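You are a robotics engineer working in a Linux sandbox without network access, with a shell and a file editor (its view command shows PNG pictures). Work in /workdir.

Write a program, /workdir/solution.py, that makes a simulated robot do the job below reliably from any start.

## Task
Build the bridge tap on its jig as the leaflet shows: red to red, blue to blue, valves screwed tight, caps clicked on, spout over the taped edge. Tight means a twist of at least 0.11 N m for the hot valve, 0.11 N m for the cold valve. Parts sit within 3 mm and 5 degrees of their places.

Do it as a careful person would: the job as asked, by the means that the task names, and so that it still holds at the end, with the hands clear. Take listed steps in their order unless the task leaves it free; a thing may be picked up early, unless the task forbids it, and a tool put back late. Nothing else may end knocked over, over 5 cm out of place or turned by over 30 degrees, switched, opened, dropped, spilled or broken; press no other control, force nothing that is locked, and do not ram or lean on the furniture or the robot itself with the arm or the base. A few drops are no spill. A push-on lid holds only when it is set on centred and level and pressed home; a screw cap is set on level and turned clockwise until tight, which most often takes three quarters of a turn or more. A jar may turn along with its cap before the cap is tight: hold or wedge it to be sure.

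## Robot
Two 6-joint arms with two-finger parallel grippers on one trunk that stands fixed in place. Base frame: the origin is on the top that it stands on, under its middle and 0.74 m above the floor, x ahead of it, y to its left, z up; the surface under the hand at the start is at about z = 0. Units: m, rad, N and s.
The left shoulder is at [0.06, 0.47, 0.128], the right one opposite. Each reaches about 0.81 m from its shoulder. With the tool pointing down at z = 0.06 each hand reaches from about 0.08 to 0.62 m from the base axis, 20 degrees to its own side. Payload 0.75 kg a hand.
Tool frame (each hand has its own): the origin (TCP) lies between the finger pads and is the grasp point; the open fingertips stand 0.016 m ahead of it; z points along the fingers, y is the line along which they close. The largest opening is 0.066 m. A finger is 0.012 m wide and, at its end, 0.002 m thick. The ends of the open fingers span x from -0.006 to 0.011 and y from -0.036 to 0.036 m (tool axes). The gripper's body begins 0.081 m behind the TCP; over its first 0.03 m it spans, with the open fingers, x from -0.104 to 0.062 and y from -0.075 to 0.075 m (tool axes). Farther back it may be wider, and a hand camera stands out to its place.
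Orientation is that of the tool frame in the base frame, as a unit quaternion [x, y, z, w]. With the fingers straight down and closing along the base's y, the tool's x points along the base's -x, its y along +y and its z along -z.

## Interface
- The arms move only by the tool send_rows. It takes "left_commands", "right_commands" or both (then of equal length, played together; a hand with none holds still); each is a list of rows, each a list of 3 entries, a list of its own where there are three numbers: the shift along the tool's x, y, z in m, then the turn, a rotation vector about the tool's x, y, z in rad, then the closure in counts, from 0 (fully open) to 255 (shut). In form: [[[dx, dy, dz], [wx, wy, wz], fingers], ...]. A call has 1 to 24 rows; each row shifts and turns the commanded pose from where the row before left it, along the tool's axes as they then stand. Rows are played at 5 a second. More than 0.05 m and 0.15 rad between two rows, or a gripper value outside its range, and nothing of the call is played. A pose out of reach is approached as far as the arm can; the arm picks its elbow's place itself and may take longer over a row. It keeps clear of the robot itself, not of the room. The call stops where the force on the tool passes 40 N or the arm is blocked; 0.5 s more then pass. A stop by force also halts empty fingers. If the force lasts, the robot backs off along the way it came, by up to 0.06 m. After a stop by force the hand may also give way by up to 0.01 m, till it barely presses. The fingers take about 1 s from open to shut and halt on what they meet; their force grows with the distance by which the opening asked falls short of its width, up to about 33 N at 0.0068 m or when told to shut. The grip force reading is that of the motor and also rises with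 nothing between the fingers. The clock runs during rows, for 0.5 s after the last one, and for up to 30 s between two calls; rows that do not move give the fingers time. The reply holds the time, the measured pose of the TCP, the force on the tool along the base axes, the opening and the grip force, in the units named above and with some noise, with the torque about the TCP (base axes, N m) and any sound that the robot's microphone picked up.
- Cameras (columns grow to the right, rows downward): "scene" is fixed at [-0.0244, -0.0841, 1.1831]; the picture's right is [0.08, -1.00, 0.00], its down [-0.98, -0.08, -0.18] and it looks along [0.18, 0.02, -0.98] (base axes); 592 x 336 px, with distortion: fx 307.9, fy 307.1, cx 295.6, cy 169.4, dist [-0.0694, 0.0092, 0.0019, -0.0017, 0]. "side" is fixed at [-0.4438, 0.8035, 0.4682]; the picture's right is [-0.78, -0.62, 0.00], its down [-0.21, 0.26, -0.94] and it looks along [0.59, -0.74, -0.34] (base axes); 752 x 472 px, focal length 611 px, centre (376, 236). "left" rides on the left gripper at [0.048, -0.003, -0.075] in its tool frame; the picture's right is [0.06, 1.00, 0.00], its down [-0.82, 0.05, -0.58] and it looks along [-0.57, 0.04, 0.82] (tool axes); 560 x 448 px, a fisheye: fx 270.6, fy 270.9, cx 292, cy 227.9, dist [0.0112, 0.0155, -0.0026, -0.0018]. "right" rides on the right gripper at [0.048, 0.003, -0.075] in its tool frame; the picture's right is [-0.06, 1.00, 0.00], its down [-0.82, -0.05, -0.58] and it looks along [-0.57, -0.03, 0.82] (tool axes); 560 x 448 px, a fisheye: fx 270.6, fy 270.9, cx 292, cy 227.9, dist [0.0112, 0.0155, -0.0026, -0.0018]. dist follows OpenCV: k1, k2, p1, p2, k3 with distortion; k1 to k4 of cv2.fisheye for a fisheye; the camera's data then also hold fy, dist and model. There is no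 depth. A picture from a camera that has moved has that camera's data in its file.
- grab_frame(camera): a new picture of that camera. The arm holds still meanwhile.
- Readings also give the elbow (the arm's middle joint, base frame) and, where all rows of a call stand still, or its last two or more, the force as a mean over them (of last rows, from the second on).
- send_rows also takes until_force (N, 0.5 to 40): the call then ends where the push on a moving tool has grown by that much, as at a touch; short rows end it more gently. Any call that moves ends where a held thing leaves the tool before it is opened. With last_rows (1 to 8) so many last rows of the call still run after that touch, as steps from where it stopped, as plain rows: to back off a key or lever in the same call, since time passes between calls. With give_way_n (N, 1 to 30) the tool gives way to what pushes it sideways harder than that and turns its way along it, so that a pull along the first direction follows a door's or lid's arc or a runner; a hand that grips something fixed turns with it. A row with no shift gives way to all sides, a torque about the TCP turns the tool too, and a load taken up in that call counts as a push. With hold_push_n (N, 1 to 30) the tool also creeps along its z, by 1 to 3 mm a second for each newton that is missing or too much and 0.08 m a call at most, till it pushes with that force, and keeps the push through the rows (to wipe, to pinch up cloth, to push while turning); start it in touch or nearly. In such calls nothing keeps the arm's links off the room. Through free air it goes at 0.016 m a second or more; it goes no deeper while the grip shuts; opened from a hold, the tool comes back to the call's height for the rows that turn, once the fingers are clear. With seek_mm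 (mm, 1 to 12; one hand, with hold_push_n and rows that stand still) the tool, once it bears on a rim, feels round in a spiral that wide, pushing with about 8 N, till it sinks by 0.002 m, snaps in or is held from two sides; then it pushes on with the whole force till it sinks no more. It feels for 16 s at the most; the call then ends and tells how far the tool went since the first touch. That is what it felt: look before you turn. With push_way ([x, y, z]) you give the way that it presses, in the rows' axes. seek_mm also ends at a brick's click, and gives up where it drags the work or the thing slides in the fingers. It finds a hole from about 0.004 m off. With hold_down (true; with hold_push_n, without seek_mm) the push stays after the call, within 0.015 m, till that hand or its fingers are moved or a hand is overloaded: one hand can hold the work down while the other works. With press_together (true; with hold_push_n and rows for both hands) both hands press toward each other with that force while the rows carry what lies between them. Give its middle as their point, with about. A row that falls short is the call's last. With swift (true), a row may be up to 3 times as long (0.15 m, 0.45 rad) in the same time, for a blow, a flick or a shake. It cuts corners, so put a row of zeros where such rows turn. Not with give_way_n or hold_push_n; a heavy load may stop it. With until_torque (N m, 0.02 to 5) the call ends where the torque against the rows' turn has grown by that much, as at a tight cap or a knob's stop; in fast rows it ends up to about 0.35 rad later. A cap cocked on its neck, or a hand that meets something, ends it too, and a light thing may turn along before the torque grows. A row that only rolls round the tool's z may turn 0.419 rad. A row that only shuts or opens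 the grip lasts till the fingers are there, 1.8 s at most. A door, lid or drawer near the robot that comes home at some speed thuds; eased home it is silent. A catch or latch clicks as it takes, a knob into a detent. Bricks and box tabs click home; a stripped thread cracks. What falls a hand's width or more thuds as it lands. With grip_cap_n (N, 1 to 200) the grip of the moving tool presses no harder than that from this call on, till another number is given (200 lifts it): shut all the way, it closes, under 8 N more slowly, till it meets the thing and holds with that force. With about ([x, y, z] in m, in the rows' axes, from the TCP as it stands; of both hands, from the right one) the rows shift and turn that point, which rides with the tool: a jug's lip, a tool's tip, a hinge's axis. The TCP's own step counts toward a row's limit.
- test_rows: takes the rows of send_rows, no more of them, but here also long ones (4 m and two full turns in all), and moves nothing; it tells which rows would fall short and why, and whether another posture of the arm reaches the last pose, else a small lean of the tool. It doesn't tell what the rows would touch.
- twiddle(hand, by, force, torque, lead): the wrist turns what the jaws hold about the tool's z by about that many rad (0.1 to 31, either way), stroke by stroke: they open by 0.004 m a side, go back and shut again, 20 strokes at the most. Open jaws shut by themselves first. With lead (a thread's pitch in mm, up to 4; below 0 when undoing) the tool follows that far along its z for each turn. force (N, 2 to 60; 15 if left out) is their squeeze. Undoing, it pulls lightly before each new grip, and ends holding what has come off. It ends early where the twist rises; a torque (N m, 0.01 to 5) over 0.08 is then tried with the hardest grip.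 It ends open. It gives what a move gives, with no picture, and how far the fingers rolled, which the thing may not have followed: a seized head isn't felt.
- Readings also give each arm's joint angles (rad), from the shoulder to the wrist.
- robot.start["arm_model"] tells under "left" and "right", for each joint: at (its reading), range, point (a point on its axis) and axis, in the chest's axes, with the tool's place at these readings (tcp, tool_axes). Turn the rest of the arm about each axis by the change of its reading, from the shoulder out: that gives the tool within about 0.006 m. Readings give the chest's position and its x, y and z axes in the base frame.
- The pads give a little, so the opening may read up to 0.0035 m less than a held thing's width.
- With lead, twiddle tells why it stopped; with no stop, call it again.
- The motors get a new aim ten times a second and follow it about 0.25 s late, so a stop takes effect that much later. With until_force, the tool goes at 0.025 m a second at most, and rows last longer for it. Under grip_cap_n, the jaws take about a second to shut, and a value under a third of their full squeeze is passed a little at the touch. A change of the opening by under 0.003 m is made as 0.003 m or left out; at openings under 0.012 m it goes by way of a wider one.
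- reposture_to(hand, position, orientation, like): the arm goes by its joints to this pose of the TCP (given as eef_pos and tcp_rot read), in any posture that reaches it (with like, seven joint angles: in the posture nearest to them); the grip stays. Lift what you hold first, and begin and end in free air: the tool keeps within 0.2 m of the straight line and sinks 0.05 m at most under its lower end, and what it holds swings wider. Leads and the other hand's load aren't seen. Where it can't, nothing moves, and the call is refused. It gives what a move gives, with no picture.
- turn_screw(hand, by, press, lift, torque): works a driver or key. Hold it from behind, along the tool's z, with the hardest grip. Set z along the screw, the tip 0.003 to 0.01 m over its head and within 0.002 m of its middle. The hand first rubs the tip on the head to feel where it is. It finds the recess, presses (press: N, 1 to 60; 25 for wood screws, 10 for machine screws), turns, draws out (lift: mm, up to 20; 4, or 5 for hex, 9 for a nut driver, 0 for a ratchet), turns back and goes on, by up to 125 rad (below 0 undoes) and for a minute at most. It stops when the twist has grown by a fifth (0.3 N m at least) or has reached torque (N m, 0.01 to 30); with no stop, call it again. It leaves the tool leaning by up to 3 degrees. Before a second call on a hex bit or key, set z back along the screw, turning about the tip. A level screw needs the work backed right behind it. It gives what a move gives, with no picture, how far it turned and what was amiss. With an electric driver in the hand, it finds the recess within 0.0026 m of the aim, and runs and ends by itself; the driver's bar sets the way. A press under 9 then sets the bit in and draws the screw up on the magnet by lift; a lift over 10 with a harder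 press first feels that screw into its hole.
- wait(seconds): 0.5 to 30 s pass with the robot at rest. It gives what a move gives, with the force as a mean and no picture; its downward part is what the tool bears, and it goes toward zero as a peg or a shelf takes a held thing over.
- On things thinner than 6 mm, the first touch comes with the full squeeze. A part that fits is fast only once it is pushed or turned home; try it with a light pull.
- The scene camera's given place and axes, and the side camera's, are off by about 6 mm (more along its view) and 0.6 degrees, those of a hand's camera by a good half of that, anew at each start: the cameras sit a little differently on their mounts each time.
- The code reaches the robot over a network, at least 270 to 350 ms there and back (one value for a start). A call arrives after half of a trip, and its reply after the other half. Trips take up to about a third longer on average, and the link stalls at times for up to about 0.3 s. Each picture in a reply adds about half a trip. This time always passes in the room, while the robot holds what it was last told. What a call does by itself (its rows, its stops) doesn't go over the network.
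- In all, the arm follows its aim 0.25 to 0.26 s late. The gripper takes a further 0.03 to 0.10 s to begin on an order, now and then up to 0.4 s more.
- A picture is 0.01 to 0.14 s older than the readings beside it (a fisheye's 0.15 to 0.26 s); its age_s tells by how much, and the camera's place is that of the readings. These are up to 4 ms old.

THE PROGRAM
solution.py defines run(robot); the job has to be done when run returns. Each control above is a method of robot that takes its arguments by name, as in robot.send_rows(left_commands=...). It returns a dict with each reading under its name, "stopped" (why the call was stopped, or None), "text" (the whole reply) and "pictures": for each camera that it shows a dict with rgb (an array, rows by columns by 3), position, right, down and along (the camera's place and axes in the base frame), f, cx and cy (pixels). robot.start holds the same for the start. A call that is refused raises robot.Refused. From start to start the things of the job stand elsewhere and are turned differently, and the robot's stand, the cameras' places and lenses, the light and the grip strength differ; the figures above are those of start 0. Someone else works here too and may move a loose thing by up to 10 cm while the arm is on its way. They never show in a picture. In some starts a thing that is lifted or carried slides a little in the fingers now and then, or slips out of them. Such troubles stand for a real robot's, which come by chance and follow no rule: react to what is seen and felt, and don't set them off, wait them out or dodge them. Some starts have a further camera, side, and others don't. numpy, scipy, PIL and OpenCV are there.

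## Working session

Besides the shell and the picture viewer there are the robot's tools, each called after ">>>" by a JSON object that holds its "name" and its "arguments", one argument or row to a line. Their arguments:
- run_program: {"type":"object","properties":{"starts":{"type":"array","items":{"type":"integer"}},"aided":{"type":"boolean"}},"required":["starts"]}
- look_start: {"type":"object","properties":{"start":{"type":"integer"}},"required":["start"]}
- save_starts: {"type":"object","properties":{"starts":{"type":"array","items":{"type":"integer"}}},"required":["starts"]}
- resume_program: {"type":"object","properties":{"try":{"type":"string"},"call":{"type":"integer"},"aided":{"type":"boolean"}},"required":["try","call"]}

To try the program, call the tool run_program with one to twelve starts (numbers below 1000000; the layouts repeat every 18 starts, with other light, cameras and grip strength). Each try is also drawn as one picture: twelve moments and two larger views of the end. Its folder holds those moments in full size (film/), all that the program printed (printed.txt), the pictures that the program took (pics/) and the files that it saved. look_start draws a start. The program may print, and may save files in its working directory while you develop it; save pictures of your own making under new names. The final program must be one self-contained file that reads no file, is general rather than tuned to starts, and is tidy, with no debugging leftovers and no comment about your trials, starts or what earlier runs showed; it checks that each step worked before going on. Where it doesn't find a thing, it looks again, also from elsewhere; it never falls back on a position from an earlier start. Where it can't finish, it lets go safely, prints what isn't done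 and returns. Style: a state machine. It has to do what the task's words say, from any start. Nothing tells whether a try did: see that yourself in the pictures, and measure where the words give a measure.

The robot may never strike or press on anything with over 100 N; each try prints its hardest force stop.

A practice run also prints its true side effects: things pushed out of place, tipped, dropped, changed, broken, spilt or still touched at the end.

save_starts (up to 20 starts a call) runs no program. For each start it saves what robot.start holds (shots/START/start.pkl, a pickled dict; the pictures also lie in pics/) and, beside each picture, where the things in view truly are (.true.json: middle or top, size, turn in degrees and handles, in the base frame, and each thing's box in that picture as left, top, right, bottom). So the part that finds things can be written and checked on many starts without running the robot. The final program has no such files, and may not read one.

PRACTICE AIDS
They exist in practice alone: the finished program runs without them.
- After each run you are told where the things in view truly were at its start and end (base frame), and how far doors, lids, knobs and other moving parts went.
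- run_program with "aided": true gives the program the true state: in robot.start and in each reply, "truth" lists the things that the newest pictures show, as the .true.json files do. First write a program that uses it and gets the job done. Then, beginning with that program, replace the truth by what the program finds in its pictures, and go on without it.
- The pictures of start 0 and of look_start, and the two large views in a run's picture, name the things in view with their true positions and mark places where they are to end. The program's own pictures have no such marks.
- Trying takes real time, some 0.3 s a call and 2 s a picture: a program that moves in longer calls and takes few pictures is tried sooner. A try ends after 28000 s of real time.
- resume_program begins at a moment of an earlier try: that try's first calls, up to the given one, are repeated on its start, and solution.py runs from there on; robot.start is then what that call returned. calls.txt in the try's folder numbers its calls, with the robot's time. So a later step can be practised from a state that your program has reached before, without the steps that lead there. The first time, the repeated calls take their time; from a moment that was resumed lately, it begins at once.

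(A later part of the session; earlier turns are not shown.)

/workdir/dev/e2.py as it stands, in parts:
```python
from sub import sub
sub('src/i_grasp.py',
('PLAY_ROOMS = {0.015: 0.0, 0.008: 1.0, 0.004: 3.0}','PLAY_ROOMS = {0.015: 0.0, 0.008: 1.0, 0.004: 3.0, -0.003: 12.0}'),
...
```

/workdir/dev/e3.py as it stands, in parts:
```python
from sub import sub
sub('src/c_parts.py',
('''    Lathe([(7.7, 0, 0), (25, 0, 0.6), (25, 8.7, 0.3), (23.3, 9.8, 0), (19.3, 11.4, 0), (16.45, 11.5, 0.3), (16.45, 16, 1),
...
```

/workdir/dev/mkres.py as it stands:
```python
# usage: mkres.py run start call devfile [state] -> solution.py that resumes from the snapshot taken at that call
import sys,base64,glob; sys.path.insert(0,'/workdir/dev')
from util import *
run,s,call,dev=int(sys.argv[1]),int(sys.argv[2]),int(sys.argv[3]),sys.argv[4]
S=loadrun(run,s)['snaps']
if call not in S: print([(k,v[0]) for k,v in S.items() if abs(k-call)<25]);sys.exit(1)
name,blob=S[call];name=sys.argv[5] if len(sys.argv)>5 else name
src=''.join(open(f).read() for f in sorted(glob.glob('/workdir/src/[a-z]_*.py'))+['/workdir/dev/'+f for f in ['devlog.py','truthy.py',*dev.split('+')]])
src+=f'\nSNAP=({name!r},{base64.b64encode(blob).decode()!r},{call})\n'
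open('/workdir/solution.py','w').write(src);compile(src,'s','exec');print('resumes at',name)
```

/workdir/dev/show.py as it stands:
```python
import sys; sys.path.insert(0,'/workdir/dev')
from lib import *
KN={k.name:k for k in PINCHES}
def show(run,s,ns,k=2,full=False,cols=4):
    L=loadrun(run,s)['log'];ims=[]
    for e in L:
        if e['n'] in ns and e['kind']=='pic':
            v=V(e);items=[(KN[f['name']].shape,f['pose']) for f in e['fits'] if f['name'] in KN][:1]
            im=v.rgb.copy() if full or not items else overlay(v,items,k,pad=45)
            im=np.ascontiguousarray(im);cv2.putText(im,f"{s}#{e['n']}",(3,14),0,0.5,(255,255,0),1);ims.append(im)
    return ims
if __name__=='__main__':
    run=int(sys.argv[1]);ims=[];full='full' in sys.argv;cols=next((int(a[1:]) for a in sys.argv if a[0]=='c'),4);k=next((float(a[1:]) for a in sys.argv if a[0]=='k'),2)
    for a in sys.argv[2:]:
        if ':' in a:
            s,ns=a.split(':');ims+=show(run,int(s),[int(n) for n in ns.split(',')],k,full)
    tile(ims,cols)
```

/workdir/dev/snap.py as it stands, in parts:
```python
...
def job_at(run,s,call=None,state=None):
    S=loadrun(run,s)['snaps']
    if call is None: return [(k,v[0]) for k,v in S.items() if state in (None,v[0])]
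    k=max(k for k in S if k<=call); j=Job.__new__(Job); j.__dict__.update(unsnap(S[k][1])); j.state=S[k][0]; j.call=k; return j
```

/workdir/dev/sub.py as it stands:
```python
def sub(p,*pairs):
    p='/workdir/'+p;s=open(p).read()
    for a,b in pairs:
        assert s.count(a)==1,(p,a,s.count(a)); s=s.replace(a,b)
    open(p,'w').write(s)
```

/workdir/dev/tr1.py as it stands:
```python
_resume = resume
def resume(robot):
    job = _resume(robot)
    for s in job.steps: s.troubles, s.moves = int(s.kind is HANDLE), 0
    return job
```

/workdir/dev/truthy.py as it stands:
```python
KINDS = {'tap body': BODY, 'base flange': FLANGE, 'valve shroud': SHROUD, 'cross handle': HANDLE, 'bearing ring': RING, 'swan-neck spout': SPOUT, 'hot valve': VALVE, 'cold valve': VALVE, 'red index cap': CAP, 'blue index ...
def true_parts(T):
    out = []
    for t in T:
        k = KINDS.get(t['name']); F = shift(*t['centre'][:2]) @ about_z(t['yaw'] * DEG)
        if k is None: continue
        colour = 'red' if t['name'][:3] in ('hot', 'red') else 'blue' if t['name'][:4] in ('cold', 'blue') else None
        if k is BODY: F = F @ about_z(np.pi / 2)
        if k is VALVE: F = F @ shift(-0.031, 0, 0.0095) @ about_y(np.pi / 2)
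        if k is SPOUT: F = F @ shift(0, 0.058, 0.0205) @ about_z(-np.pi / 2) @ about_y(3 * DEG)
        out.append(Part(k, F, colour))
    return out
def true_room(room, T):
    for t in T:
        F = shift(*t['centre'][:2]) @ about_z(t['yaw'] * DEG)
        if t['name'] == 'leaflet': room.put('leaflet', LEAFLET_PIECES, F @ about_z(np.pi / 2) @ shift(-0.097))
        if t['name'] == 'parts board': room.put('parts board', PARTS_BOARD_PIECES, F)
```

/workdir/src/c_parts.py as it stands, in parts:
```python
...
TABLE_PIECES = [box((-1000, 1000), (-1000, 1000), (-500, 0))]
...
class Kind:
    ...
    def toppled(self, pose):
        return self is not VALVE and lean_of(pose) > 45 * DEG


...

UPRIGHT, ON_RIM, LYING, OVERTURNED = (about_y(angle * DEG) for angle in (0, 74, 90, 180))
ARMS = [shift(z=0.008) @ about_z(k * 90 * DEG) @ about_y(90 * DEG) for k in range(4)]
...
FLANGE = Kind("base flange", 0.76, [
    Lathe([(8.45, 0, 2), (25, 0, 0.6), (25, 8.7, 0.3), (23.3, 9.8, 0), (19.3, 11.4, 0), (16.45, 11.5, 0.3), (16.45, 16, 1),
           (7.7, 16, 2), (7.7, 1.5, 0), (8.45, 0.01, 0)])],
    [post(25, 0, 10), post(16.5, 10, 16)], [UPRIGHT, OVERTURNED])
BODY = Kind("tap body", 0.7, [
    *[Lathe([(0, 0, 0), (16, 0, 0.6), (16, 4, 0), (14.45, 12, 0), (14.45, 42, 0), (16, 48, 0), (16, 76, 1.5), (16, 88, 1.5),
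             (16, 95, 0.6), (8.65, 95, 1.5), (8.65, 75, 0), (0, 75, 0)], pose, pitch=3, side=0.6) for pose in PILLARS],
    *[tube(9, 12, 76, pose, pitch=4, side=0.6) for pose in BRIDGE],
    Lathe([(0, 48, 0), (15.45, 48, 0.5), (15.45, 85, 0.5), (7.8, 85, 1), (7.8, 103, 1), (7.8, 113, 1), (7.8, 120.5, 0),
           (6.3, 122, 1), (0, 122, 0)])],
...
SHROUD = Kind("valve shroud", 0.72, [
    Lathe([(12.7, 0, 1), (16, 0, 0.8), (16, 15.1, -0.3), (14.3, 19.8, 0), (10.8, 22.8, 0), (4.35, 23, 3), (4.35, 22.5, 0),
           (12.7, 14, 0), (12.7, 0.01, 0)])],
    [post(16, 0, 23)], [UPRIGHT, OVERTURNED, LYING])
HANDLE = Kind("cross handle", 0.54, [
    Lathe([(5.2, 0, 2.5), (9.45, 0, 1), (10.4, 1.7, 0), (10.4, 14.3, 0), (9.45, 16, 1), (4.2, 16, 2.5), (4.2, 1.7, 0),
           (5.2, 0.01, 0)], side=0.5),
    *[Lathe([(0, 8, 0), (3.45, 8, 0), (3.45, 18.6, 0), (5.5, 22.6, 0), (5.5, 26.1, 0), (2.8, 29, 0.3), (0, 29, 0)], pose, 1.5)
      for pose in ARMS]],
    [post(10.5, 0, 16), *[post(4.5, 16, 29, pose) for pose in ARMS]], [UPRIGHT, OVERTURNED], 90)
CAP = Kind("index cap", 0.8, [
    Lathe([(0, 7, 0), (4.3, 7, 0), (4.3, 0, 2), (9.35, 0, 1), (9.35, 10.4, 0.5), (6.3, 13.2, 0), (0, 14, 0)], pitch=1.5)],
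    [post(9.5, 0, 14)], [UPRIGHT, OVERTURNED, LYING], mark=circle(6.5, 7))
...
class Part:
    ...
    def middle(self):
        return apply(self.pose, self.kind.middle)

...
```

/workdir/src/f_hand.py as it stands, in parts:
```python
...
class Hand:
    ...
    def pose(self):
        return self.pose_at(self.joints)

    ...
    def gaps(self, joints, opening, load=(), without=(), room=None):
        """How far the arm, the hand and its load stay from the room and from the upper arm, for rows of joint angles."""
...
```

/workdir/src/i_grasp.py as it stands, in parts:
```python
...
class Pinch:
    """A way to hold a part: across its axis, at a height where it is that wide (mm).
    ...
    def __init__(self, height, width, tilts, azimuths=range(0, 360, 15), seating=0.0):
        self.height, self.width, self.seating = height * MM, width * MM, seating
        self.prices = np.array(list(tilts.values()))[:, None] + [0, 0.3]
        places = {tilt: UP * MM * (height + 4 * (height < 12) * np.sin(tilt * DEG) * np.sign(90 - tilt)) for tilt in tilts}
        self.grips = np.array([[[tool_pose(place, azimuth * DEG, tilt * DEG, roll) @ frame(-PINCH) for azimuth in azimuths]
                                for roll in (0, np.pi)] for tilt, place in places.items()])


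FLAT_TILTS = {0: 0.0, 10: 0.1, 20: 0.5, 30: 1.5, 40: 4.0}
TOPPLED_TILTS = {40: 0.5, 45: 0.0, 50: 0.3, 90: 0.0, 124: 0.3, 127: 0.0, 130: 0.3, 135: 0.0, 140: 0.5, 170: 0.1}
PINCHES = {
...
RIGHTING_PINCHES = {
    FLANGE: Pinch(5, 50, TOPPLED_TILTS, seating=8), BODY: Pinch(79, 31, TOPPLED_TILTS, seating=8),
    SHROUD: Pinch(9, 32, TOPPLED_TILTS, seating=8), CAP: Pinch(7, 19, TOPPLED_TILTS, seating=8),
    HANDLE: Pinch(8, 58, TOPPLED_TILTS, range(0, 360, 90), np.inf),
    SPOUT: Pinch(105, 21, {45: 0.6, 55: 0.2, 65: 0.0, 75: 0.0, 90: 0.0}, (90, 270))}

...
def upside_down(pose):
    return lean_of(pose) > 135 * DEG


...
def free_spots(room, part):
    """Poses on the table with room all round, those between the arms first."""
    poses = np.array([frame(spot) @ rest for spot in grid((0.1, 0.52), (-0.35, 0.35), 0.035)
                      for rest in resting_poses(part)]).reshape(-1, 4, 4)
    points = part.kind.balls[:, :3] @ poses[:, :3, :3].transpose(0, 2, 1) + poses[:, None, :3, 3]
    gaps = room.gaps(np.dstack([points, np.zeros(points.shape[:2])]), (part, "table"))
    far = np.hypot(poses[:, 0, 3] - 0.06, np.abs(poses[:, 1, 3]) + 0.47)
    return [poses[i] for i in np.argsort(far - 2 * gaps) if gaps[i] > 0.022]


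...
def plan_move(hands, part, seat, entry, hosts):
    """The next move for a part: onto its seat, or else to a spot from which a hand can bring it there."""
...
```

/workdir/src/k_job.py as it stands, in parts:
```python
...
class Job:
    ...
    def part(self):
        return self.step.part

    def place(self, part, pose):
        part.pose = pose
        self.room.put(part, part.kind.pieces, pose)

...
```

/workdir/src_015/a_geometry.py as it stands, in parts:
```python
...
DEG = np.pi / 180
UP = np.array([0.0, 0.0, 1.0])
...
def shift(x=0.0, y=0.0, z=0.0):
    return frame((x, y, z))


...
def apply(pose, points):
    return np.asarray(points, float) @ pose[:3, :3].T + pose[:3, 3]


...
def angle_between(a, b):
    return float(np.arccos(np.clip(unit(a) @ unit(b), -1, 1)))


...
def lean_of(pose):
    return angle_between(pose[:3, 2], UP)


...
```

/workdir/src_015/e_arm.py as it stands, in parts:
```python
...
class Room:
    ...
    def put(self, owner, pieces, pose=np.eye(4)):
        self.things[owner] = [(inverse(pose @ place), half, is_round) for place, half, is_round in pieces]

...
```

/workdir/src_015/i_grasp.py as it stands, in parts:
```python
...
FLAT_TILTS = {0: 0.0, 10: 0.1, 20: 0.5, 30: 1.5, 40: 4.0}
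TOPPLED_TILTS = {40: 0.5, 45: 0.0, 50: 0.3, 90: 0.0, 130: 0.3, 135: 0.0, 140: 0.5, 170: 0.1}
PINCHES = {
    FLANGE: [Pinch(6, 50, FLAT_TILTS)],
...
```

```bash
cd /workdir; grep -v "settle\|view at\|fit assembly" runs/018_start63/trace.txt | cut -c1-190 | head -70; python3 dev/show.py 18 63:$(grep -o "#[0-9]* fit base flange" runs/018_start63/trace.txt | tr -dc '0-9\n' | uniq | head -12 | paste -sd,) c4 k1.3
```

```text
[332 t=0] plan:base flange (red)
  left tilt 135 price 3.9 final False w 50+15
[332 t=0] approach:base flange (red)
  #336 fit base flange 0.79 n=147 sur=0.2 d=[-0.2  0.6  0.3] r=[-0.1 -0.3  0. ]
[336 t=816] grasp:base flange (red)
  width 48.3 F [-2.   0.2 -2.4]
[342 t=827] set_down:base flange (red)
  #345 fit base flange 0.71 n=129 sur=0.6 d=[ 0.7 -0.2  0.1] r=[-0.1  2.1 -0. ]
  #345 fit base flange 0.70 n=128 sur=2.5 d=[ 0.6 -0.3  6.1] r=[-0.2  2.  -0. ]
  #345 fit base flange 0.25 n=139 sur=2.9 d=[ 1.6 -1.   6. ] r=[-1.2  2.7  0.3]
[351 t=848] examine:base flange (red)
  #354 fit base flange 0.39 n=144 sur=2.4 d=[-26.3   4.8   0.8] r=[ 0.3 -2.4  3.3]
  #354 SEEN base flange None [67.3  3.1  7.4] lean 180 merit 0.78 kept sure true 4 mm base flange tilt 180
[354 t=852] plan:base flange (red)
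  left tilt 0 price 0.1 final True w 50+15
[354 t=852] approach:base flange (red)
  #358 fit base flange 0.80 n=207 sur=0.6 d=[0.8 0.3 0.4] r=[-0.  0.  0.]
[358 t=864] grasp:base flange (red)
  width 47.9 F [ 2.6 -2.6 -0.9]
[366 t=880] align:base flange (red)
  #367 fit base flange 0.77 n=193 sur=1.1 d=[-1.1  1.3 -1. ] r=[-2.2 -2.3 -0.1]
  #367 fit base flange 0.77 n=193 sur=2.3 d=[-1.1  1.2  5. ] r=[-2.2 -2.4 -0.1]
  #367 fit base flange 0.44 n=168 sur=3.6 d=[ 1.8 -1.8  7.1] r=[-7.3 -8.1 -0.2]
[374 t=892] enter:base flange (red)
  #377 fit base flange 0.81 n=190 sur=0.2 d=[ 0.1  0.  -0. ] r=[ 0.2 -0.2 -0. ]
  #377 fit base flange 0.81 n=190 sur=2.4 d=[ 0.1 -0.   5.9] r=[ 0.2 -0.2  0. ]
  #377 fit base flange 0.33 n=191 sur=1.5 d=[ 2.4 -1.4  1.5] r=[ 0.4 -0.7 -0.2]
  entered insert depth 7.5 lean 1.2
[377 t=895] insert:base flange (red)
  #381 {'hold_push_n': 5} [] F=[-0.1, 0.2, 1.4] w=0.0475 z=0.0467
  #382 fit base flange 0.69 n=137 sur=0.3 d=[ 0.1  0.  -0. ] r=[ 0.1 -0.6  0. ]
  #382 fit base flange 0.69 n=135 sur=2.4 d=[0.1 0.1 5.9] r=[ 0.2 -0.6  0.1]
  #382 fit base flange 0.12 n=78 sur=4.5 d=[-7.   3.9  0.3] r=[0.3 1.2 1.7]
  foot-seat [ 0.2 -0.3  0.1] lean 0.7
[386 t=910] check:base flange (red)
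  #387 fit base flange 0.62 n=166 sur=0.7 d=[0.  0.2 0.1] r=[-1.2  0.3 -0. ]
  #387 fit base flange 0.61 n=174 sur=1.8 d=[-0.1  0.3 -6.5] r=[-1.2  0.4 -0. ]
  #387 fit base flange 0.36 n=166 sur=2.1 d=[-0.4  0.2 -4.2] r=[-1.5 -3.   0. ]
  #387 fit base flange 0.33 n=172 sur=2.4 d=[-0.4  0.5 -6.3] r=[-2.4 -2.1 -0. ]
  #387 fit base flange 0.32 n=194 sur=1.3 d=[ 0.6 -0.6  1.2] r=[ 0.1  1.  -0. ]
  #387 fit base flange 0.33 n=198 sur=1.3 d=[ 0.3 -0.2 -4.6] r=[ 0.4  0.4 -0. ]
  #387 fit base flange 0.16 n=201 sur=1.1 d=[-0.6 -0.3 -0.8] r=[ 1.2 -0.3  0. ]
  #387 fit base flange 0.14 n=195 sur=1.7 d=[-0.7  0.5 -2.8] r=[-1.2 -1.6  0. ]
  CHECK seen [-0.1  0.2  0.1 -1.2 -0.3 -0. ] choose TRUTH base flange [340.  90.  38.] [0.03, 0.046] yaw -89.0 tilt 0
[387 t=910] plan:base flange (blue)
  left tilt 135 price 4.1 final False w 50+15
[387 t=910] approach:base flange (blue)
  #390 fit base flange 0.70 n=148 sur=0.3 d=[0.6 0.1 0.4] r=[-0.3  0.5  0. ]
[390 t=918] grasp:base flange (blue)
  width 47.5 F [ 1.6 -3.6 -2.4]
[394 t=926] set_down:base flange (blue)
  #397 fit base flange 0.22 n=132 sur=1.8 d=[ 1.6  0.9 -1.6] r=[-0.7  0.9 -0.7]
  #397 fit base flange 0.29 n=135 sur=3.0 d=[ 5.7 -0.3  3.2] r=[0.4 3.6 0.9]
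  #397 fit base flange 0.15 n=136 sur=2.9 d=[3.4 2.2 2.6] r=[ 4.3 -3.7  1.2]
  TROUBLE the part has shifted in the fingers
[398 t=938] set_down:base flange (blue)
  #400 fit base flange 0.30 n=136 sur=2.8 d=[ 5.8 -0.3 -2.8] r=[0.9 3.6 0.9]
  #400 fit base flange 0.30 n=135 sur=3.0 d=[ 5.6 -0.3  3.2] r=[0.4 3.5 0.9]
  #400 fit base flange 0.20 n=141 sur=4.0 d=[-2.6 -1.7  6.2] r=[-3.4 11.3 -0.9]
  TROUBLE the part has shifted in the fingers
[401 t=942] put_back:base flange (blue)
  #405 {'hold_push_n': 4} [] F=[2.9, 1.2, 9.0] w=0.0475 z=0.022
  #406 {'hold_push_n': 4} [] F=[1.0, -1.0, 4.8] w=0.0475 z=0.0219
[408 t=962] examine:base flange (blue)
  #412 fit base flange 0.75 n=150 sur=1.0 d=[11.  -2.4 -0.1] r=[ 0.3 -0.6 -0. ]
  #412 SEEN base flange None [78.9  0.8  7.7] lean 180 merit 0.87 kept sure true 3 mm base flange tilt 180
  #412 SEEN base flange None [79.5  0.8  8.4] lean 180 merit 0.86 ignored  true 3 mm base flange tilt 180
[412 t=972] plan:base flange (blue)
  left tilt 135 price 4.0 final False w 50+15
[412 t=972] approach:base flange (blue)
```

View /workdir/my/a.png

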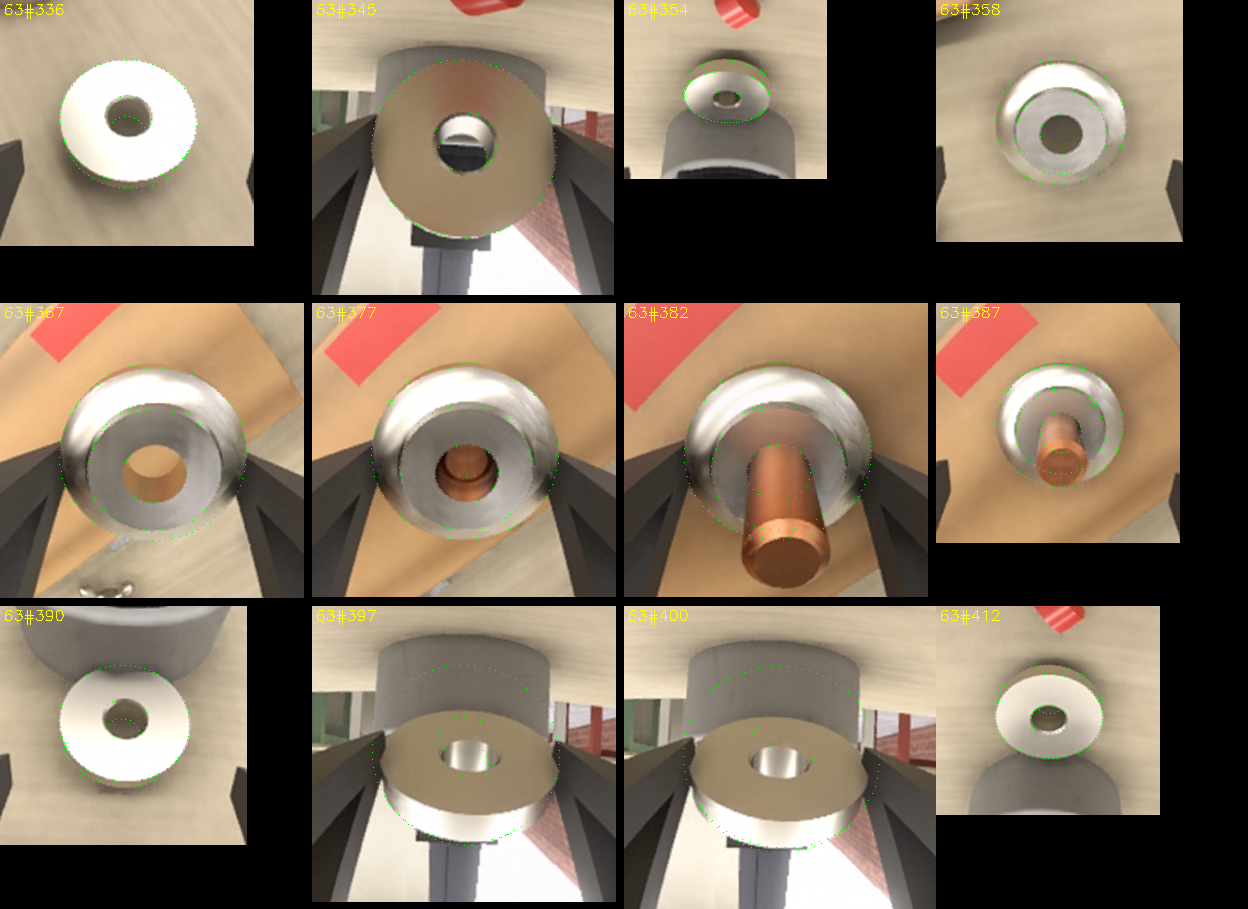

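```bash
cd /workdir; grep -v "view at\|fit assembly" runs/018_start63/trace.txt | cut -c1-170 | sed -n '/^\[387 t=910\] plan/,$p' | grep -v "^  #.* fit" | head -90
```

```text
[387 t=910] plan:base flange (blue)
  left tilt 135 price 4.1 final False w 50+15
[387 t=910] approach:base flange (blue)
[390 t=918] grasp:base flange (blue)
  settle 0x [-0.4 -0.4  0.8] [-0.4 -0.4  0.8] [-0.2 -0.1 -0.1]
  settle 0x [ 0.5  0.2 -0.1] [ 0.5  0.2 -0.1] [ 0.2 -0.   0. ]
  width 47.5 F [ 1.6 -3.6 -2.4]
[394 t=926] set_down:base flange (blue)
  TROUBLE the part has shifted in the fingers
[398 t=938] set_down:base flange (blue)
  TROUBLE the part has shifted in the fingers
[401 t=942] put_back:base flange (blue)
  #405 {'hold_push_n': 4} [] F=[2.9, 1.2, 9.0] w=0.0475 z=0.022
  #406 {'hold_push_n': 4} [] F=[1.0, -1.0, 4.8] w=0.0475 z=0.0219
[408 t=962] examine:base flange (blue)
  #412 SEEN base flange None [78.9  0.8  7.7] lean 180 merit 0.87 kept sure true 3 mm base flange tilt 180
  #412 SEEN base flange None [79.5  0.8  8.4] lean 180 merit 0.86 ignored  true 3 mm base flange tilt 180
[412 t=972] plan:base flange (blue)
  left tilt 135 price 4.0 final False w 50+15
[412 t=972] approach:base flange (blue)
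[416 t=985] grasp:base flange (blue)
  settle 0x [ 0.2 -0.1  1.4] [ 0.2 -0.1  1.4] [-0.4 -0.1 -0.2]
  settle 0x [0.5 0.1 0.9] [0.5 0.1 0.9] [0.1 0.1 0.1]
  width 49.0 F [-0.1  0.7 -2.3]
[420 t=993] set_down:base flange (blue)
  #421 {} ['stopped in row 5 (left hand): the held thing left the tool'] F=[-0.7, 1.5, -0.6] w=0.0 z=0.0588
  TROUBLE the left arm did not arrive (stopped in row 5 (left hand): the held thing left the tool; the commanded pose is now the measured one)
[423 t=1000] search:base flange (blue)
  #426 SEEN base flange None [ 79.  -12.5   8.7] lean 176 merit 1.03 kept  true 16 mm base flange tilt 180
[426 t=1004] examine:base flange (blue)
  #429 SEEN base flange None [ 79.6 -12.7   7.7] lean 180 merit 0.82 kept sure true 16 mm base flange tilt 180
  #429 SEEN base flange None [ 79.9 -12.8   8. ] lean 180 merit 0.81 ignored  true 16 mm base flange tilt 180
[429 t=1015] plan:base flange (blue)
  left tilt 135 price 4.2 final False w 50+15
[429 t=1015] approach:base flange (blue)
[433 t=1028] grasp:base flange (blue)
  settle 0x [ 0.5 -0.3 -0.4] [ 0.5 -0.3 -0.4] [-0. -0. -0.]
  settle 1x [-0.1  1.   1.1] [0.3 0.  0.5] [-0.1 -0.4  0.3]
  width 48.6 F [-0.8  1.6 -1.9]
[438 t=1038] set_down:base flange (blue)
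  settle 1x [ 0.7 -0.8  6.9] [-0.1  0.7 -0.5] [ 0.  -0.4  0.9]
[447 t=1057] examine:base flange (blue)
  #450 SEEN base flange None [69.8 -0.6  8.6] lean 176 merit 0.75 kept sure true 1 mm base flange tilt 180
[450 t=1062] plan:base flange (blue)
  right tilt 135 price 4.0 final False w 50+15
[450 t=1062] approach:base flange (blue)
[456 t=1083] grasp:base flange (blue)
  settle 1x [ 0.6 -1.1 -1.9] [-0.2  0.3 -1.5] [ 0.2  0.1 -0.2]
  settle 5x [ 0.6  0.2 -0.9] [-0.8 -1.  -0.8] [-0.3  0.4  0.1]
  width 47.9 F [-1.1 -2.3 -3.2]
[466 t=1100] set_down:base flange (blue)
  TROUBLE the part has shifted in the fingers
[470 t=1111] set_down:base flange (blue)
  TROUBLE the part has shifted in the fingers
[473 t=1115] put_back:base flange (blue)
  #477 {'hold_push_n': 4} [] F=[1.3, 0.1, 6.6] w=0.0479 z=0.0285
  #478 {'hold_push_n': 4} [] F=[1.7, 0.3, 5.8] w=0.0479 z=0.0284
[480 t=1135] examine:base flange (blue)
  #484 SEEN base flange None [81.6 -0.6  7.7] lean 180 merit 0.93 ignored  true 4 mm base flange tilt 180
  #484 SEEN base flange None [81.6 -0.6  7.8] lean 180 merit 0.93 kept sure true 4 mm base flange tilt 180
[484 t=1145] plan:base flange (blue)
  left tilt 135 price 4.1 final False w 50+15
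[484 t=1145] approach:base flange (blue)
[490 t=1166] grasp:base flange (blue)
  settle 1x [-0.8  1.  -2.6] [-0.3 -0.4 -1. ] [-0.2  0.1  0.1]
  settle 2x [-0.4  1.1  1.5] [-0.4  0.3 -0.6] [ 0.  -0.4  0.1]
  #497 {} ['stopped in row 6 (left hand): the held thing left the tool'] F=[-0.5, 0.9, -1.6] w=0.0186 z=0.0514
  TROUBLE the part is not between the fingers
[499 t=1183] search:base flange (blue)
  #502 SEEN base flange None [ 86.4 -11.3   8.6] lean 178 merit 1.07 kept  true 4 mm base flange tilt 180
  #502 SEEN base flange None [247.1 247.1   7.9] lean 0 merit 0.51 ignored  FALSE
[502 t=1187] examine:base flange (blue)
  #505 SEEN base flange None [ 86.1 -11.6   7.5] lean 180 merit 0.90 kept sure true 4 mm base flange tilt 180
  #505 SEEN base flange None [ 86.6 -11.3   8. ] lean 180 merit 0.88 ignored  true 4 mm base flange tilt 180
[505 t=1197] plan:base flange (blue)
  left tilt 135 price 4.2 final False w 50+15
[505 t=1197] approach:base flange (blue)
[509 t=1208] grasp:base flange (blue)
  settle 1x [ 0.5 -0.8 -0.1] [-0.1 -0.2  0.1] [-0.  -0.1  0. ]
  settle 1x [0.6 1.  1. ] [ 0.2 -0.5  0.3] [-0.1 -0.5  0. ]
  #515 {} ['stopped in row 6 (left hand): the held thing left the tool'] F=[-0.7, 0.4, -2.8] w=0.0201 z=0.0541
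  TROUBLE the part is not between the fingers
```

```bash
cd /workdir/dev; cat > e5.py <<'E'
from sub import sub
sub('src/i_grasp.py',
("(height + 4 * (height < 12) * np.sin(tilt * DEG) * np.sign(90 - tilt))","(height + 4 * (height < 12 and tilt < 90) * np.sin(tilt * DEG))"),
('TOPPLED_TILTS = {40: 0.5, 45: 0.0, 50: 0.3, 90: 0.0, 124: 0.3, 127: 0.0, 130: 0.3, 135: 0.0, 140: 0.5, 170: 0.1}',
 'TOPPLED_TILTS = {40: 0.5, 45: 0.0, 50: 0.3, 90: 0.0, 130: 0.3, 135: 0.0, 140: 0.5, 170: 0.1}\nTIPPING_TILTS = dict.fromkeys(range(122, 138, 2), 0.0)'),
('''    FLANGE: Pinch(5, 50, TOPPLED_TILTS, seating=8), BODY: Pinch(79, 31, TOPPLED_TILTS, seating=8),
    SHROUD: Pinch(9, 32, TOPPLED_TILTS, seating=8), CAP: Pinch(7, 19, TOPPLED_TILTS, seating=8),
    HANDLE: Pinch(8, 58, TOPPLED_TILTS, range(0, 360, 90), np.inf),
''','''    FLANGE: Pinch(6, 50, TIPPING_TILTS, seating=np.inf),
    BODY: Pinch(79, 31, TOPPLED_TILTS, seating=8),
    SHROUD: Pinch(9, 32, TOPPLED_TILTS, seating=8),
    HANDLE: Pinch(7.5, 58, TIPPING_TILTS, range(0, 360, 90), np.inf),
    CAP: Pinch(6, 19, TOPPLED_TILTS, seating=8),
'''),
('if gaps[i] > 0.022]','if gaps[i] > (0.045 if upside_down(part.pose) else 0.022)]'))
sub('src/c_parts.py',('(0, 74, 90, 180)','(0, 67, 90, 180)'))
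E
python3 e5.py; cat > p15.py <<'E'
from snap import *
class ToppleJob(Job): pass
j=job_at(17,63,332);j.room.put('table',TABLE_PIECES)
for p in j.parts:
    if p.kind is HANDLE and p.middle[0]<0.2: j.place(p,p.pose@shift(z=0.016)@OVERTURNED)
    if p.kind.toppled(p.pose):
        step=[s for s in j.steps if s.kind is p.kind][0];t=time.time()
        m=plan_move(j.hands,p,j.jig@step.seat,step.entry,['jig'])
        print(p.kind.name,round(lean_of(p.pose)/DEG),m.hand.side,'price %.1f'%m.price,m.final,'goal',apply(m.goal,p.kind.middle),round(lean_of(m.goal)/DEG),'take %.0f set %.0f'%(angle_between((p.pose@m.grip)[:3,2],-UP)/DEG,angle_between((m.goal@m.goal_grip)[:3,2],-UP)/DEG),'%.1f s'%(time.time()-t))
E
python3 p15.py
```

```text
base flange 179 left price 4.8 False goal [0.205 0.07  0.026] 67 take 57 set 55 1.3 s
cross handle 180 right price 5.2 False goal [ 0.17  -0.07   0.028] 67 take 48 set 65 1.0 s
valve shroud 94 right price 3.9 False goal [0.205 0.    0.011] 0 take 49 set 45 0.9 s
index cap 90 right price 4.5 False goal [0.135 0.    0.007] 0 take 45 set 45 0.8 s
valve shroud 177 left price 4.0 False goal [0.17  0.07  0.016] 90 take 49 set 40 0.7 s
index cap 179 left price 4.0 False goal [0.205 0.035 0.009] 90 take 46 set 45 0.7 s
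```

```bash
cd /workdir; python3 dev/mkres.py 17 63 332 aided.py+tr1.py choose
```

```text
resumes at choose
```

>>> {"name": "resume_program", "arguments": {
  "try": "017_start63",
  "call": 332,
  "aided": true
}}

```text
start 63: the program ran to its end; ended at 2852 s after 1042 calls; force stops 0; side effects: bt blue is still touched; picture: runs/019_start63/film.png
truly, at the start (base frame, m): tap body middle [0.312, 0.455, 0.061], turned -85.0 degrees; base flange middle [0.091, 0.061, 0.008], turned 21.0 degrees; valve shroud middle [0.353, 0.188, 0.012], turned 109.0 degrees; cross handle middle [0.457, -0.05, 0.008], turned 100.0 degrees; base flange middle [0.451, 0.166, 0.008], turned -58.0 degrees; valve shroud middle [0.189, 0.036, 0.012], turned 102.0 degrees; cross handle middle [0.153, -0.058, 0.008], turned 100.0 degrees; bearing ring middle [0.484, 0.083, 0.005], turned -82.0 degrees; swan-neck spout middle [0.391, -0.324, 0.116], turned -86.0 degrees; hot valve middle [0.425, -0.488, 0.01], turned -107.0 degrees; red index cap middle [0.274, -0.331, 0.007], turned 141.0 degrees; cold valve middle [0.095, -0.141, 0.01], turned -55.0 degrees; blue index cap middle [0.164, 0.088, 0.007], turned 56.0 degrees; parts board middle [0.405, -0.268, 0.025], turned -86.0 degrees; leaflet middle [0.653, -0.043, 0.133], turned -91.0 degrees
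truly, at the end (base frame, m): tap body middle [0.34, 0.0, 0.107], turned -90.0 degrees; base flange middle [0.34, -0.09, 0.038], turned -43.0 degrees; valve shroud middle [0.341, 0.089, 0.153], turned -58.0 degrees; cross handle middle [0.34, 0.09, 0.172], turned 178.0 degrees; base flange middle [0.34, 0.09, 0.038], turned -90.0 degrees; valve shroud middle [0.34, -0.091, 0.153], turned 13.0 degrees; cross handle middle [0.34, -0.09, 0.172], turned 9.0 degrees; bearing ring middle [0.484, 0.083, 0.005], turned -82.0 degrees; swan-neck spout middle [0.391, -0.324, 0.116], turned -86.0 degrees; hot valve middle [0.34, 0.09, 0.156], turned 160.0 degrees; red index cap middle [0.34, 0.09, 0.187], turned 13.0 degrees; cold valve middle [0.34, -0.09, 0.156], turned 110.0 degrees; blue index cap middle [0.284, -0.517, 0.291], turned -160.0 degrees; parts board middle [0.405, -0.268, 0.025], turned -86.0 degrees
base flange (blue): the part is not between the fingers
valve shroud (red): the part is not between the fingers
valve shroud (red): the left arm did not arrive (stopped in row 5 (left hand): the held thing left the tool; the commanded pose is now the measured one)
valve shroud (red): the part is not where it was
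cross handle (blue): the part is not between the fingers
index cap (blue): the part does not go on
index cap (blue): the part does not go on
index cap (blue): there is no place to set the part down
index cap (blue): the part does not go on
index cap (blue): there is no place to set the part down
index cap (blue): the part does not go on
index cap (blue): there is no place to set the part down
Not done: index cap (blue), bearing ring, spout
there is no place to set the part down
```

```bash
cd /workdir; grep -v "view at\|fit assembly\|settle\|hold_push\|^  #.* fit\|approach\|grasp\|align\|enter\|insert\|check:" runs/019_start63/trace.txt | cut -c1-170 | head -120
```

```text
[332 t=0] plan:base flange (red)
  left tilt 122f price 4.8 final False w 50+15
  width 48.3 F [ 0.4  0.5 -3.1]
[342 t=828] set_down:base flange (red)
[351 t=848] examine:base flange (red)
  #355 SEEN base flange None [185.6  49.3   8.1] lean 0 merit 1.05 kept sure true 4 mm base flange tilt 0
[355 t=856] plan:base flange (red)
  left tilt 0 price 0.1 final True w 50+15
  width 47.5 F [ 2.  -2.2 -2.2]
  foot-seat [ 0.2 -0.6  0.4] lean 0.7
  CHECK seen [ 0.2 -0.4  0.2  0.7 -0.5 -0. ] choose TRUTH base flange [340.  89.  38.] [0.03, 0.046] yaw -89.0 tilt 0
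[380 t=904] plan:base flange (blue)
  right tilt 0 price 0.1 final True w 50+15
  #394 {} ['stopped in row 6 (right hand): the held thing left the tool'] F=[-0.7, -2.1, -2.1] w=0.0293 z=0.0584
  TROUBLE the part is not between the fingers
[396 t=940] search:base flange (blue)
  #400 SEEN base flange None [191.5  43.4   8. ] lean 0 merit 0.84 kept  true 4 mm base flange tilt 0
[400 t=948] examine:base flange (blue)
  #402 SEEN base flange None [191.5  43.5   8.1] lean 0 merit 1.04 ignored  true 4 mm base flange tilt 0
  #402 SEEN base flange None [191.5  43.5   8.1] lean 0 merit 1.05 kept sure true 4 mm base flange tilt 0
[402 t=953] plan:base flange (blue)
  right tilt 0 price 0.1 final True w 50+15
  width 48.3 F [ 0.4  0.7 -1.7]
  foot-seat [ 0.6  0.7 -0.3] lean 0.8
  CHECK seen [ 0.3  0.3 -0.6  0.7 -0.4 -0. ] choose TRUTH base flange [340. -90.  38.] [0.03, 0.046] yaw -43.0 tilt 0
[426 t=996] plan:tap body
  left tilt 20 price 1.2 final True w 31+15
  width 30.8 F [ 0.3  0.4 -8.1]
  foot-seat [ 1.2 -1.3  0.5] lean 0.1
  CHECK seen [ 0.1 -0.5 -0.2 -0.1 -0.  -0. ] choose TRUTH tap body [340.   0. 107.] [0.046, 0.168] yaw -90.0 tilt 0
[455 t=1056] plan:valve (red)
  right tilt 45 price 0.5 final True w 21+15
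  width 20.5 F [ 0.6 -0.8 -2.5]
  foot-seat [-0.9  0.   5.9] lean 2.7
  CHECK seen [-0.1  0.1  5.6  0.   0.7 12.3] screw TRUTH hot valve [340.  90. 162.] [0.131, 0.193] yaw -137.0 tilt 0
[482 t=1114] screw:valve (red)
  #512 {'until_torque': 0.08} ['stopped in row 8 (left hand): the torque grew by the amount asked'] F=[0.4, -1.2, -0.4] w=0.0182 z=0.1599
  TIGHTEN True [0.14, 0.16, 0.21, 0.22, 0.24, 0.17, 0.22, 0.24, 0.33] 0.0182
  CHECK seen [ 0.2  0.1  0.4  0.5 -0.4  3.7] choose TRUTH hot valve [340.  90. 156.] [0.125, 0.187] yaw 160.0 tilt 0
[526 t=1204] plan:valve (blue)
  right tilt 65f price 4.8 final True w 21+15
  width 20.5 F [-0.1 -1.7 -2.4]
  foot-seat [0.8 0.4 5.7] lean 0.7
  CHECK seen [ 0.2  0.1  5.4  0.2 -0.7  0.6] screw TRUTH cold valve [340. -90. 162.] [0.131, 0.193] yaw 164.0 tilt 0
[551 t=1256] screw:valve (blue)
  #584 {'until_torque': 0.08} ['stopped in row 5 (right hand): the torque grew by the amount asked'] F=[-0.1, -0.5, -0.8] w=0.0182 z=0.1606
  TIGHTEN True [0.14, 0.19, 0.19, 0.21, 0.21, 0.26, 0.19, 0.22, 0.36] 0.0182
  CHECK seen [ 0.4  0.   0.4  0.1 -0.6  3.2] choose TRUTH cold valve [340. -90. 156.] [0.125, 0.187] yaw 110.0 tilt 0
[598 t=1347] plan:valve shroud (red)
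  left tilt 130 price 3.9 final False w 32+15
  width 30.4 F [-1.2  0.2 -2.5]
[608 t=1370] set_down:valve shroud (red)
[617 t=1390] examine:valve shroud (red)
  #620 SEEN valve shroud None [170.3  71.5  15.6] lean 90 merit 0.79 kept sure true 4 mm valve shroud tilt 90
  #620 SEEN valve shroud None [170.4  71.5  15.4] lean 90 merit 0.78 ignored  true 4 mm valve shroud tilt 90
[620 t=1394] plan:valve shroud (red)
  left tilt 30f price 3.4 final True w 32+15
  #630 {} ['stopped in row 5 (left hand): the held thing left the tool'] F=[-0.9, 0.2, -2.7] w=0.0 z=0.0594
  TROUBLE the part is not between the fingers
[632 t=1424] search:valve shroud (red)
  #636 SEEN valve shroud None [195.2  99.8  11.3] lean 179 merit 1.08 kept  FALSE
  #636 SEEN valve shroud None [102.1 137.7  11.5] lean 0 merit 0.71 ignored  FALSE
  #636 SEEN valve shroud None [133.   -2.7  11.5] lean 0 merit 0.55 ignored  FALSE
[636 t=1433] examine:valve shroud (red)
  #638 SEEN valve shroud None [194.  100.7  10.3] lean 177 merit 1.09 kept sure FALSE
  #638 SEEN valve shroud None [193.3 100.9   9.1] lean 177 merit 1.08 ignored  FALSE
[638 t=1437] plan:valve shroud (red)
  left tilt 130 price 4.2 final False w 32+15
  width 30.8 F [ 0.9  1.8 -1.8]
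[652 t=1465] set_down:valve shroud (red)
  #653 {} ['stopped in row 5 (left hand): the held thing left the tool'] F=[0.6, 0.9, -2.3] w=0.0 z=0.1425
  TROUBLE the left arm did not arrive (stopped in row 5 (left hand): the held thing left the tool; the commanded pose is now the measured one)
[655 t=1471] search:valve shroud (red)
  #658 SEEN valve shroud None [200.4 102.7  11.3] lean 179 merit 1.04 kept  true 3 mm valve shroud tilt 180
  #658 SEEN valve shroud None [101.2 140.5  11.5] lean 0 merit 0.80 ignored  FALSE
[658 t=1476] examine:valve shroud (red)
  #661 SEEN valve shroud None [200.5 102.8  10.7] lean 179 merit 1.03 kept sure true 3 mm valve shroud tilt 180
  #661 SEEN valve shroud None [200.5 102.8  10.6] lean 179 merit 1.03 ignored  true 3 mm valve shroud tilt 180
  #661 SEEN valve shroud None [203.1  85.9  16.6] lean 85 merit 0.66 kept sure true 18 mm valve shroud tilt 180
[661 t=1484] plan:valve shroud (red)
  right tilt 135f price 5.3 final False w 32+15
  width 30.8 F [-0.5 -1.3 -1.9]
[677 t=1521] set_down:valve shroud (red)
[687 t=1540] plan:valve shroud (red)
  right tilt 30f price 4.2 final True w 32+15
  TROUBLE the part is not where it was
[692 t=1554] search:valve shroud (red)
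  #696 SEEN valve shroud None [101.1 139.5  11.5] lean 0 merit 0.61 ignored  FALSE
[696 t=1565] search:valve shroud (red)
  #700 SEEN valve shroud None [485.5  76.6  11.8] lean 0 merit 0.62 ignored  FALSE
[700 t=1581] search:valve shroud (red)
  #702 SEEN valve shroud None [197.4 -78.   15.7] lean 92 merit 0.68 kept  true 4 mm valve shroud tilt 90
  #702 SEEN valve shroud None [429.4 -69.2  16.8] lean 91 merit 0.53 kept  FALSE
[702 t=1586] examine:valve shroud (red)
  #705 SEEN valve shroud None [197.2 -78.8  14.4] lean 90 merit 0.95 kept sure true 4 mm valve shroud tilt 90
[705 t=1595] plan:valve shroud (red)
  right tilt 50 price 5.3 final False w 32+15
  width 30.8 F [ 0.  -0.4 -3.8]
[722 t=1640] set_down:valve shroud (red)
[731 t=1662] examine:valve shroud (red)
  #734 SEEN valve shroud None [173.  103.6  11.4] lean 0 merit 0.97 ignored  true 3 mm valve shroud tilt 0
  #734 SEEN valve shroud None [173.  103.6  11.3] lean 0 merit 0.99 kept sure true 3 mm valve shroud tilt 0
[734 t=1669] plan:valve shroud (red)
  left tilt 0 price 0.2 final True w 32+15
  width 30.4 F [ 0.7 -0.3 -2.6]
  foot-seat [ 0.8 -0.7  0.8] lean 1.4
  CHECK seen [-0.1  0.1  0.5 -0.8 -0.9 -0. ] choose TRUTH valve shroud [340.  90. 153.] [0.141, 0.164] yaw -57.0 tilt 0
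[769 t=1735] plan:valve shroud (blue)
  right tilt 45 price 3.9 final False w 32+15
  width 30.8 F [-1.6 -0.4 -2. ]
[781 t=1764] set_down:valve shroud (blue)
[790 t=1782] examine:valve shroud (blue)
  #793 SEEN valve shroud None [205.2  -0.8  11.4] lean 0 merit 0.98 kept sure true 3 mm valve shroud tilt 0
  #793 SEEN valve shroud None [205.2  -0.8  11.4] lean 0 merit 0.95 ignored  true 3 mm valve shroud tilt 0
[793 t=1786] plan:valve shroud (blue)
  right tilt 0 price 0.2 final True w 32+15
  width 30.0 F [-0.6 -1.2 -2.2]
  foot-seat [ -1.1  -1.3 -12.7] lean 0.3
  CHECK seen [-0.3 -0.6  0.8  0.5 -1.3  0. ] choose TRUTH valve shroud [340. -91. 153.] [0.141, 0.164] yaw 14.0 tilt 0
[824 t=1838] plan:cross handle (red)
```

```bash
cd /workdir; grep -v "view at\|fit assembly\|settle\|^  #.* fit\|approach\|grasp\|align\|insert\|check:\|enter:\|withdraw:" runs/019_start63/trace.txt | sed -n '/^\[824 t/,$p' | cut -c1-170 | head -90
```

```text
[824 t=1838] plan:cross handle (red)
  right tilt 10 price 3.7 final False w 21+15
  width 22.8 F [ 0.4  0.3 -2.2]
[832 t=1854] set_down:cross handle (red)
[841 t=1874] plan:cross handle (red)
  left tilt 10 price 0.3 final True w 21+15
  width 22.8 F [ 0.1  0.4 -3.3]
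  #869 {'hold_push_n': 5} [] F=[-0.8, 1.3, -0.7] w=0.0228 z=0.1846
  foot-seat [-0.1  0.1  0.7] lean 0.6
  CHECK seen [0.3 0.1 0.2 0.3 0.5 0.4] choose TRUTH cross handle [341.  90. 172.] [0.164, 0.18] yaw -180.0 tilt 0
[875 t=1937] plan:cross handle (blue)
  right tilt 0 price 0.2 final True w 21+15
[880 t=1953] plan:cross handle (blue)
  right tilt 132 price 4.3 final False w 58+15
  width 57.0 F [ 1.  -1.4 -2.4]
[890 t=1977] set_down:cross handle (blue)
[900 t=1999] examine:cross handle (blue)
  #902 SEEN cross handle None [187.  -92.8   8. ] lean 0 merit 1.16 kept sure true 4 mm cross handle tilt 0
[902 t=2002] plan:cross handle (blue)
  right tilt 0 price 0.2 final True w 21+15
  #911 {} ['stopped in row 5 (right hand): the held thing left the tool'] F=[0.2, -1.8, -2.7] w=0.0 z=0.0644
  TROUBLE the part is not between the fingers
[913 t=2023] search:cross handle (blue)
  #916 SEEN cross handle None [194.4 -93.9   8. ] lean 0 merit 0.94 kept  true 3 mm cross handle tilt 0
  #916 SEEN cross handle None [ 99.3 138.    7.9] lean 0 merit 0.54 ignored  FALSE
[916 t=2028] examine:cross handle (blue)
  #918 SEEN cross handle None [193.4 -94.    7.9] lean 0 merit 0.87 ignored  true 4 mm cross handle tilt 0
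  #918 SEEN cross handle None [193.4 -93.7   7.3] lean 0 merit 0.88 kept sure true 4 mm cross handle tilt 0
[918 t=2033] plan:cross handle (blue)
  right tilt 0 price 0.2 final True w 21+15
  width 23.2 F [ 0.6  2.3 -1.3]
  #938 {'hold_push_n': 8, 'seek_mm': 3} ['the right tool went since the first touch: [0.0005, -0.0005, -0.0001]'] F=[1.0, 6.2, 16.8] w=0.0228 z=0.1839
  #940 {'hold_push_n': 5} [] F=[0.0, 4.9, 9.2] w=0.0228 z=0.1839
  foot-seat [-0.3  0.   0.4] lean 1.2
  CHECK seen [-0.1 -0.2 -0.3  0.4 -0.3  9.8] choose TRUTH cross handle [340. -91. 172.] [0.164, 0.18] yaw 10.0 tilt 0
[947 t=2098] plan:index cap (red)
  right tilt 45f price 4.5 final False w 19+15
  width 17.9 F [-0.5 -0.6 -2.9]
[957 t=2121] set_down:index cap (red)
[966 t=2140] examine:index cap (red)
  #970 SEEN index cap red [134.6  -0.8   6.9] lean 0 merit 1.17 kept sure true 4 mm red index cap tilt 0
  #970 SEEN index cap red [134.5  -0.8   6.9] lean 0 merit 1.16 ignored  true 4 mm red index cap tilt 0
[970 t=2151] plan:index cap (red)
  left tilt 10 price 0.2 final True w 19+15
  width 17.9 F [ 0.9 -1.8 -2.5]
  #997 {'hold_push_n': 12} ['heard: snap'] F=[-0.6, -0.5, 13.1] w=0.0175 z=0.2001
  #998 {'hold_push_n': 1} [] F=[0.4, 0.5, 4.2] w=0.0175 z=0.1998
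  foot-seat [-1.   1.1  1. ] lean 0.6
  CHECK seen [ 0.2 -0.3  0.4  0.2 -0.   0. ] choose TRUTH red index cap [340.  90. 187.] [0.18, 0.194] yaw 13.0 tilt 0
[1004 t=2216] plan:index cap (blue)
  right tilt 135 price 3.9 final False w 19+15
  width 18.2 F [ 0.7  2.2 -0.7]
[1015 t=2246] set_down:index cap (blue)
[1024 t=2264] examine:index cap (blue)
  #1027 SEEN index cap blue [135.5  -1.2   8.9] lean 90 merit 0.95 ignored  true 4 mm blue index cap tilt 90
  #1027 SEEN index cap blue [138.2  -3.8   9.1] lean 90 merit 1.17 kept sure true 4 mm blue index cap tilt 90
[1027 t=2268] plan:index cap (blue)
  right tilt 45f price 4.5 final False w 19+15
  width 17.5 F [-0.8  0.1 -0.8]
[1037 t=2286] set_down:index cap (blue)
[1049 t=2311] examine:index cap (blue)
  #1053 SEEN index cap blue [135.2  -0.3   7.1] lean 0 merit 0.91 ignored  true 4 mm blue index cap tilt 180
  #1053 SEEN index cap blue [135.5  -2.1   7.8] lean 179 merit 0.94 kept sure true 4 mm blue index cap tilt 180
[1053 t=2322] plan:index cap (blue)
  right tilt 135 price 4.0 final False w 19+15
  width 17.5 F [ 0.  -1.1 -2.8]
[1065 t=2346] set_down:index cap (blue)
[1074 t=2365] examine:index cap (blue)
  #1077 SEEN index cap blue [133.9   0.1   8.9] lean 90 merit 0.97 ignored  true 4 mm blue index cap tilt 90
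  #1077 SEEN index cap blue [136.6  -2.8   9.2] lean 90 merit 1.16 kept sure true 4 mm blue index cap tilt 90
[1077 t=2369] plan:index cap (blue)
  right tilt 45f price 4.5 final False w 19+15
  width 17.9 F [ 1.1  1.9 -1.6]
[1088 t=2389] set_down:index cap (blue)
[1100 t=2414] examine:index cap (blue)
  #1104 SEEN index cap blue [136.6   0.1   7. ] lean 0 merit 0.88 ignored  true 3 mm blue index cap tilt 180
  #1104 SEEN index cap blue [136.6   0.1   7. ] lean 0 merit 0.88 kept sure true 3 mm blue index cap tilt 180
[1104 t=2425] plan:index cap (blue)
  right tilt 0 price 0.2 final True w 19+15
  width 17.9 F [-0.3 -2.5 -2. ]
  entered withdraw depth -4.4 lean 0.7
  entered withdraw depth -4.2 lean 0.3
  entered withdraw depth -4.4 lean 0.2
  entered withdraw depth -4.2 lean 0.4
  entered withdraw depth -4.0 lean 0.2
  entered withdraw depth -4.2 lean 0.2
  TROUBLE the part does not go on
  entered withdraw depth -4.3 lean 0.4
  entered withdraw depth -4.6 lean 0.4
  entered withdraw depth -4.4 lean 0.3
```

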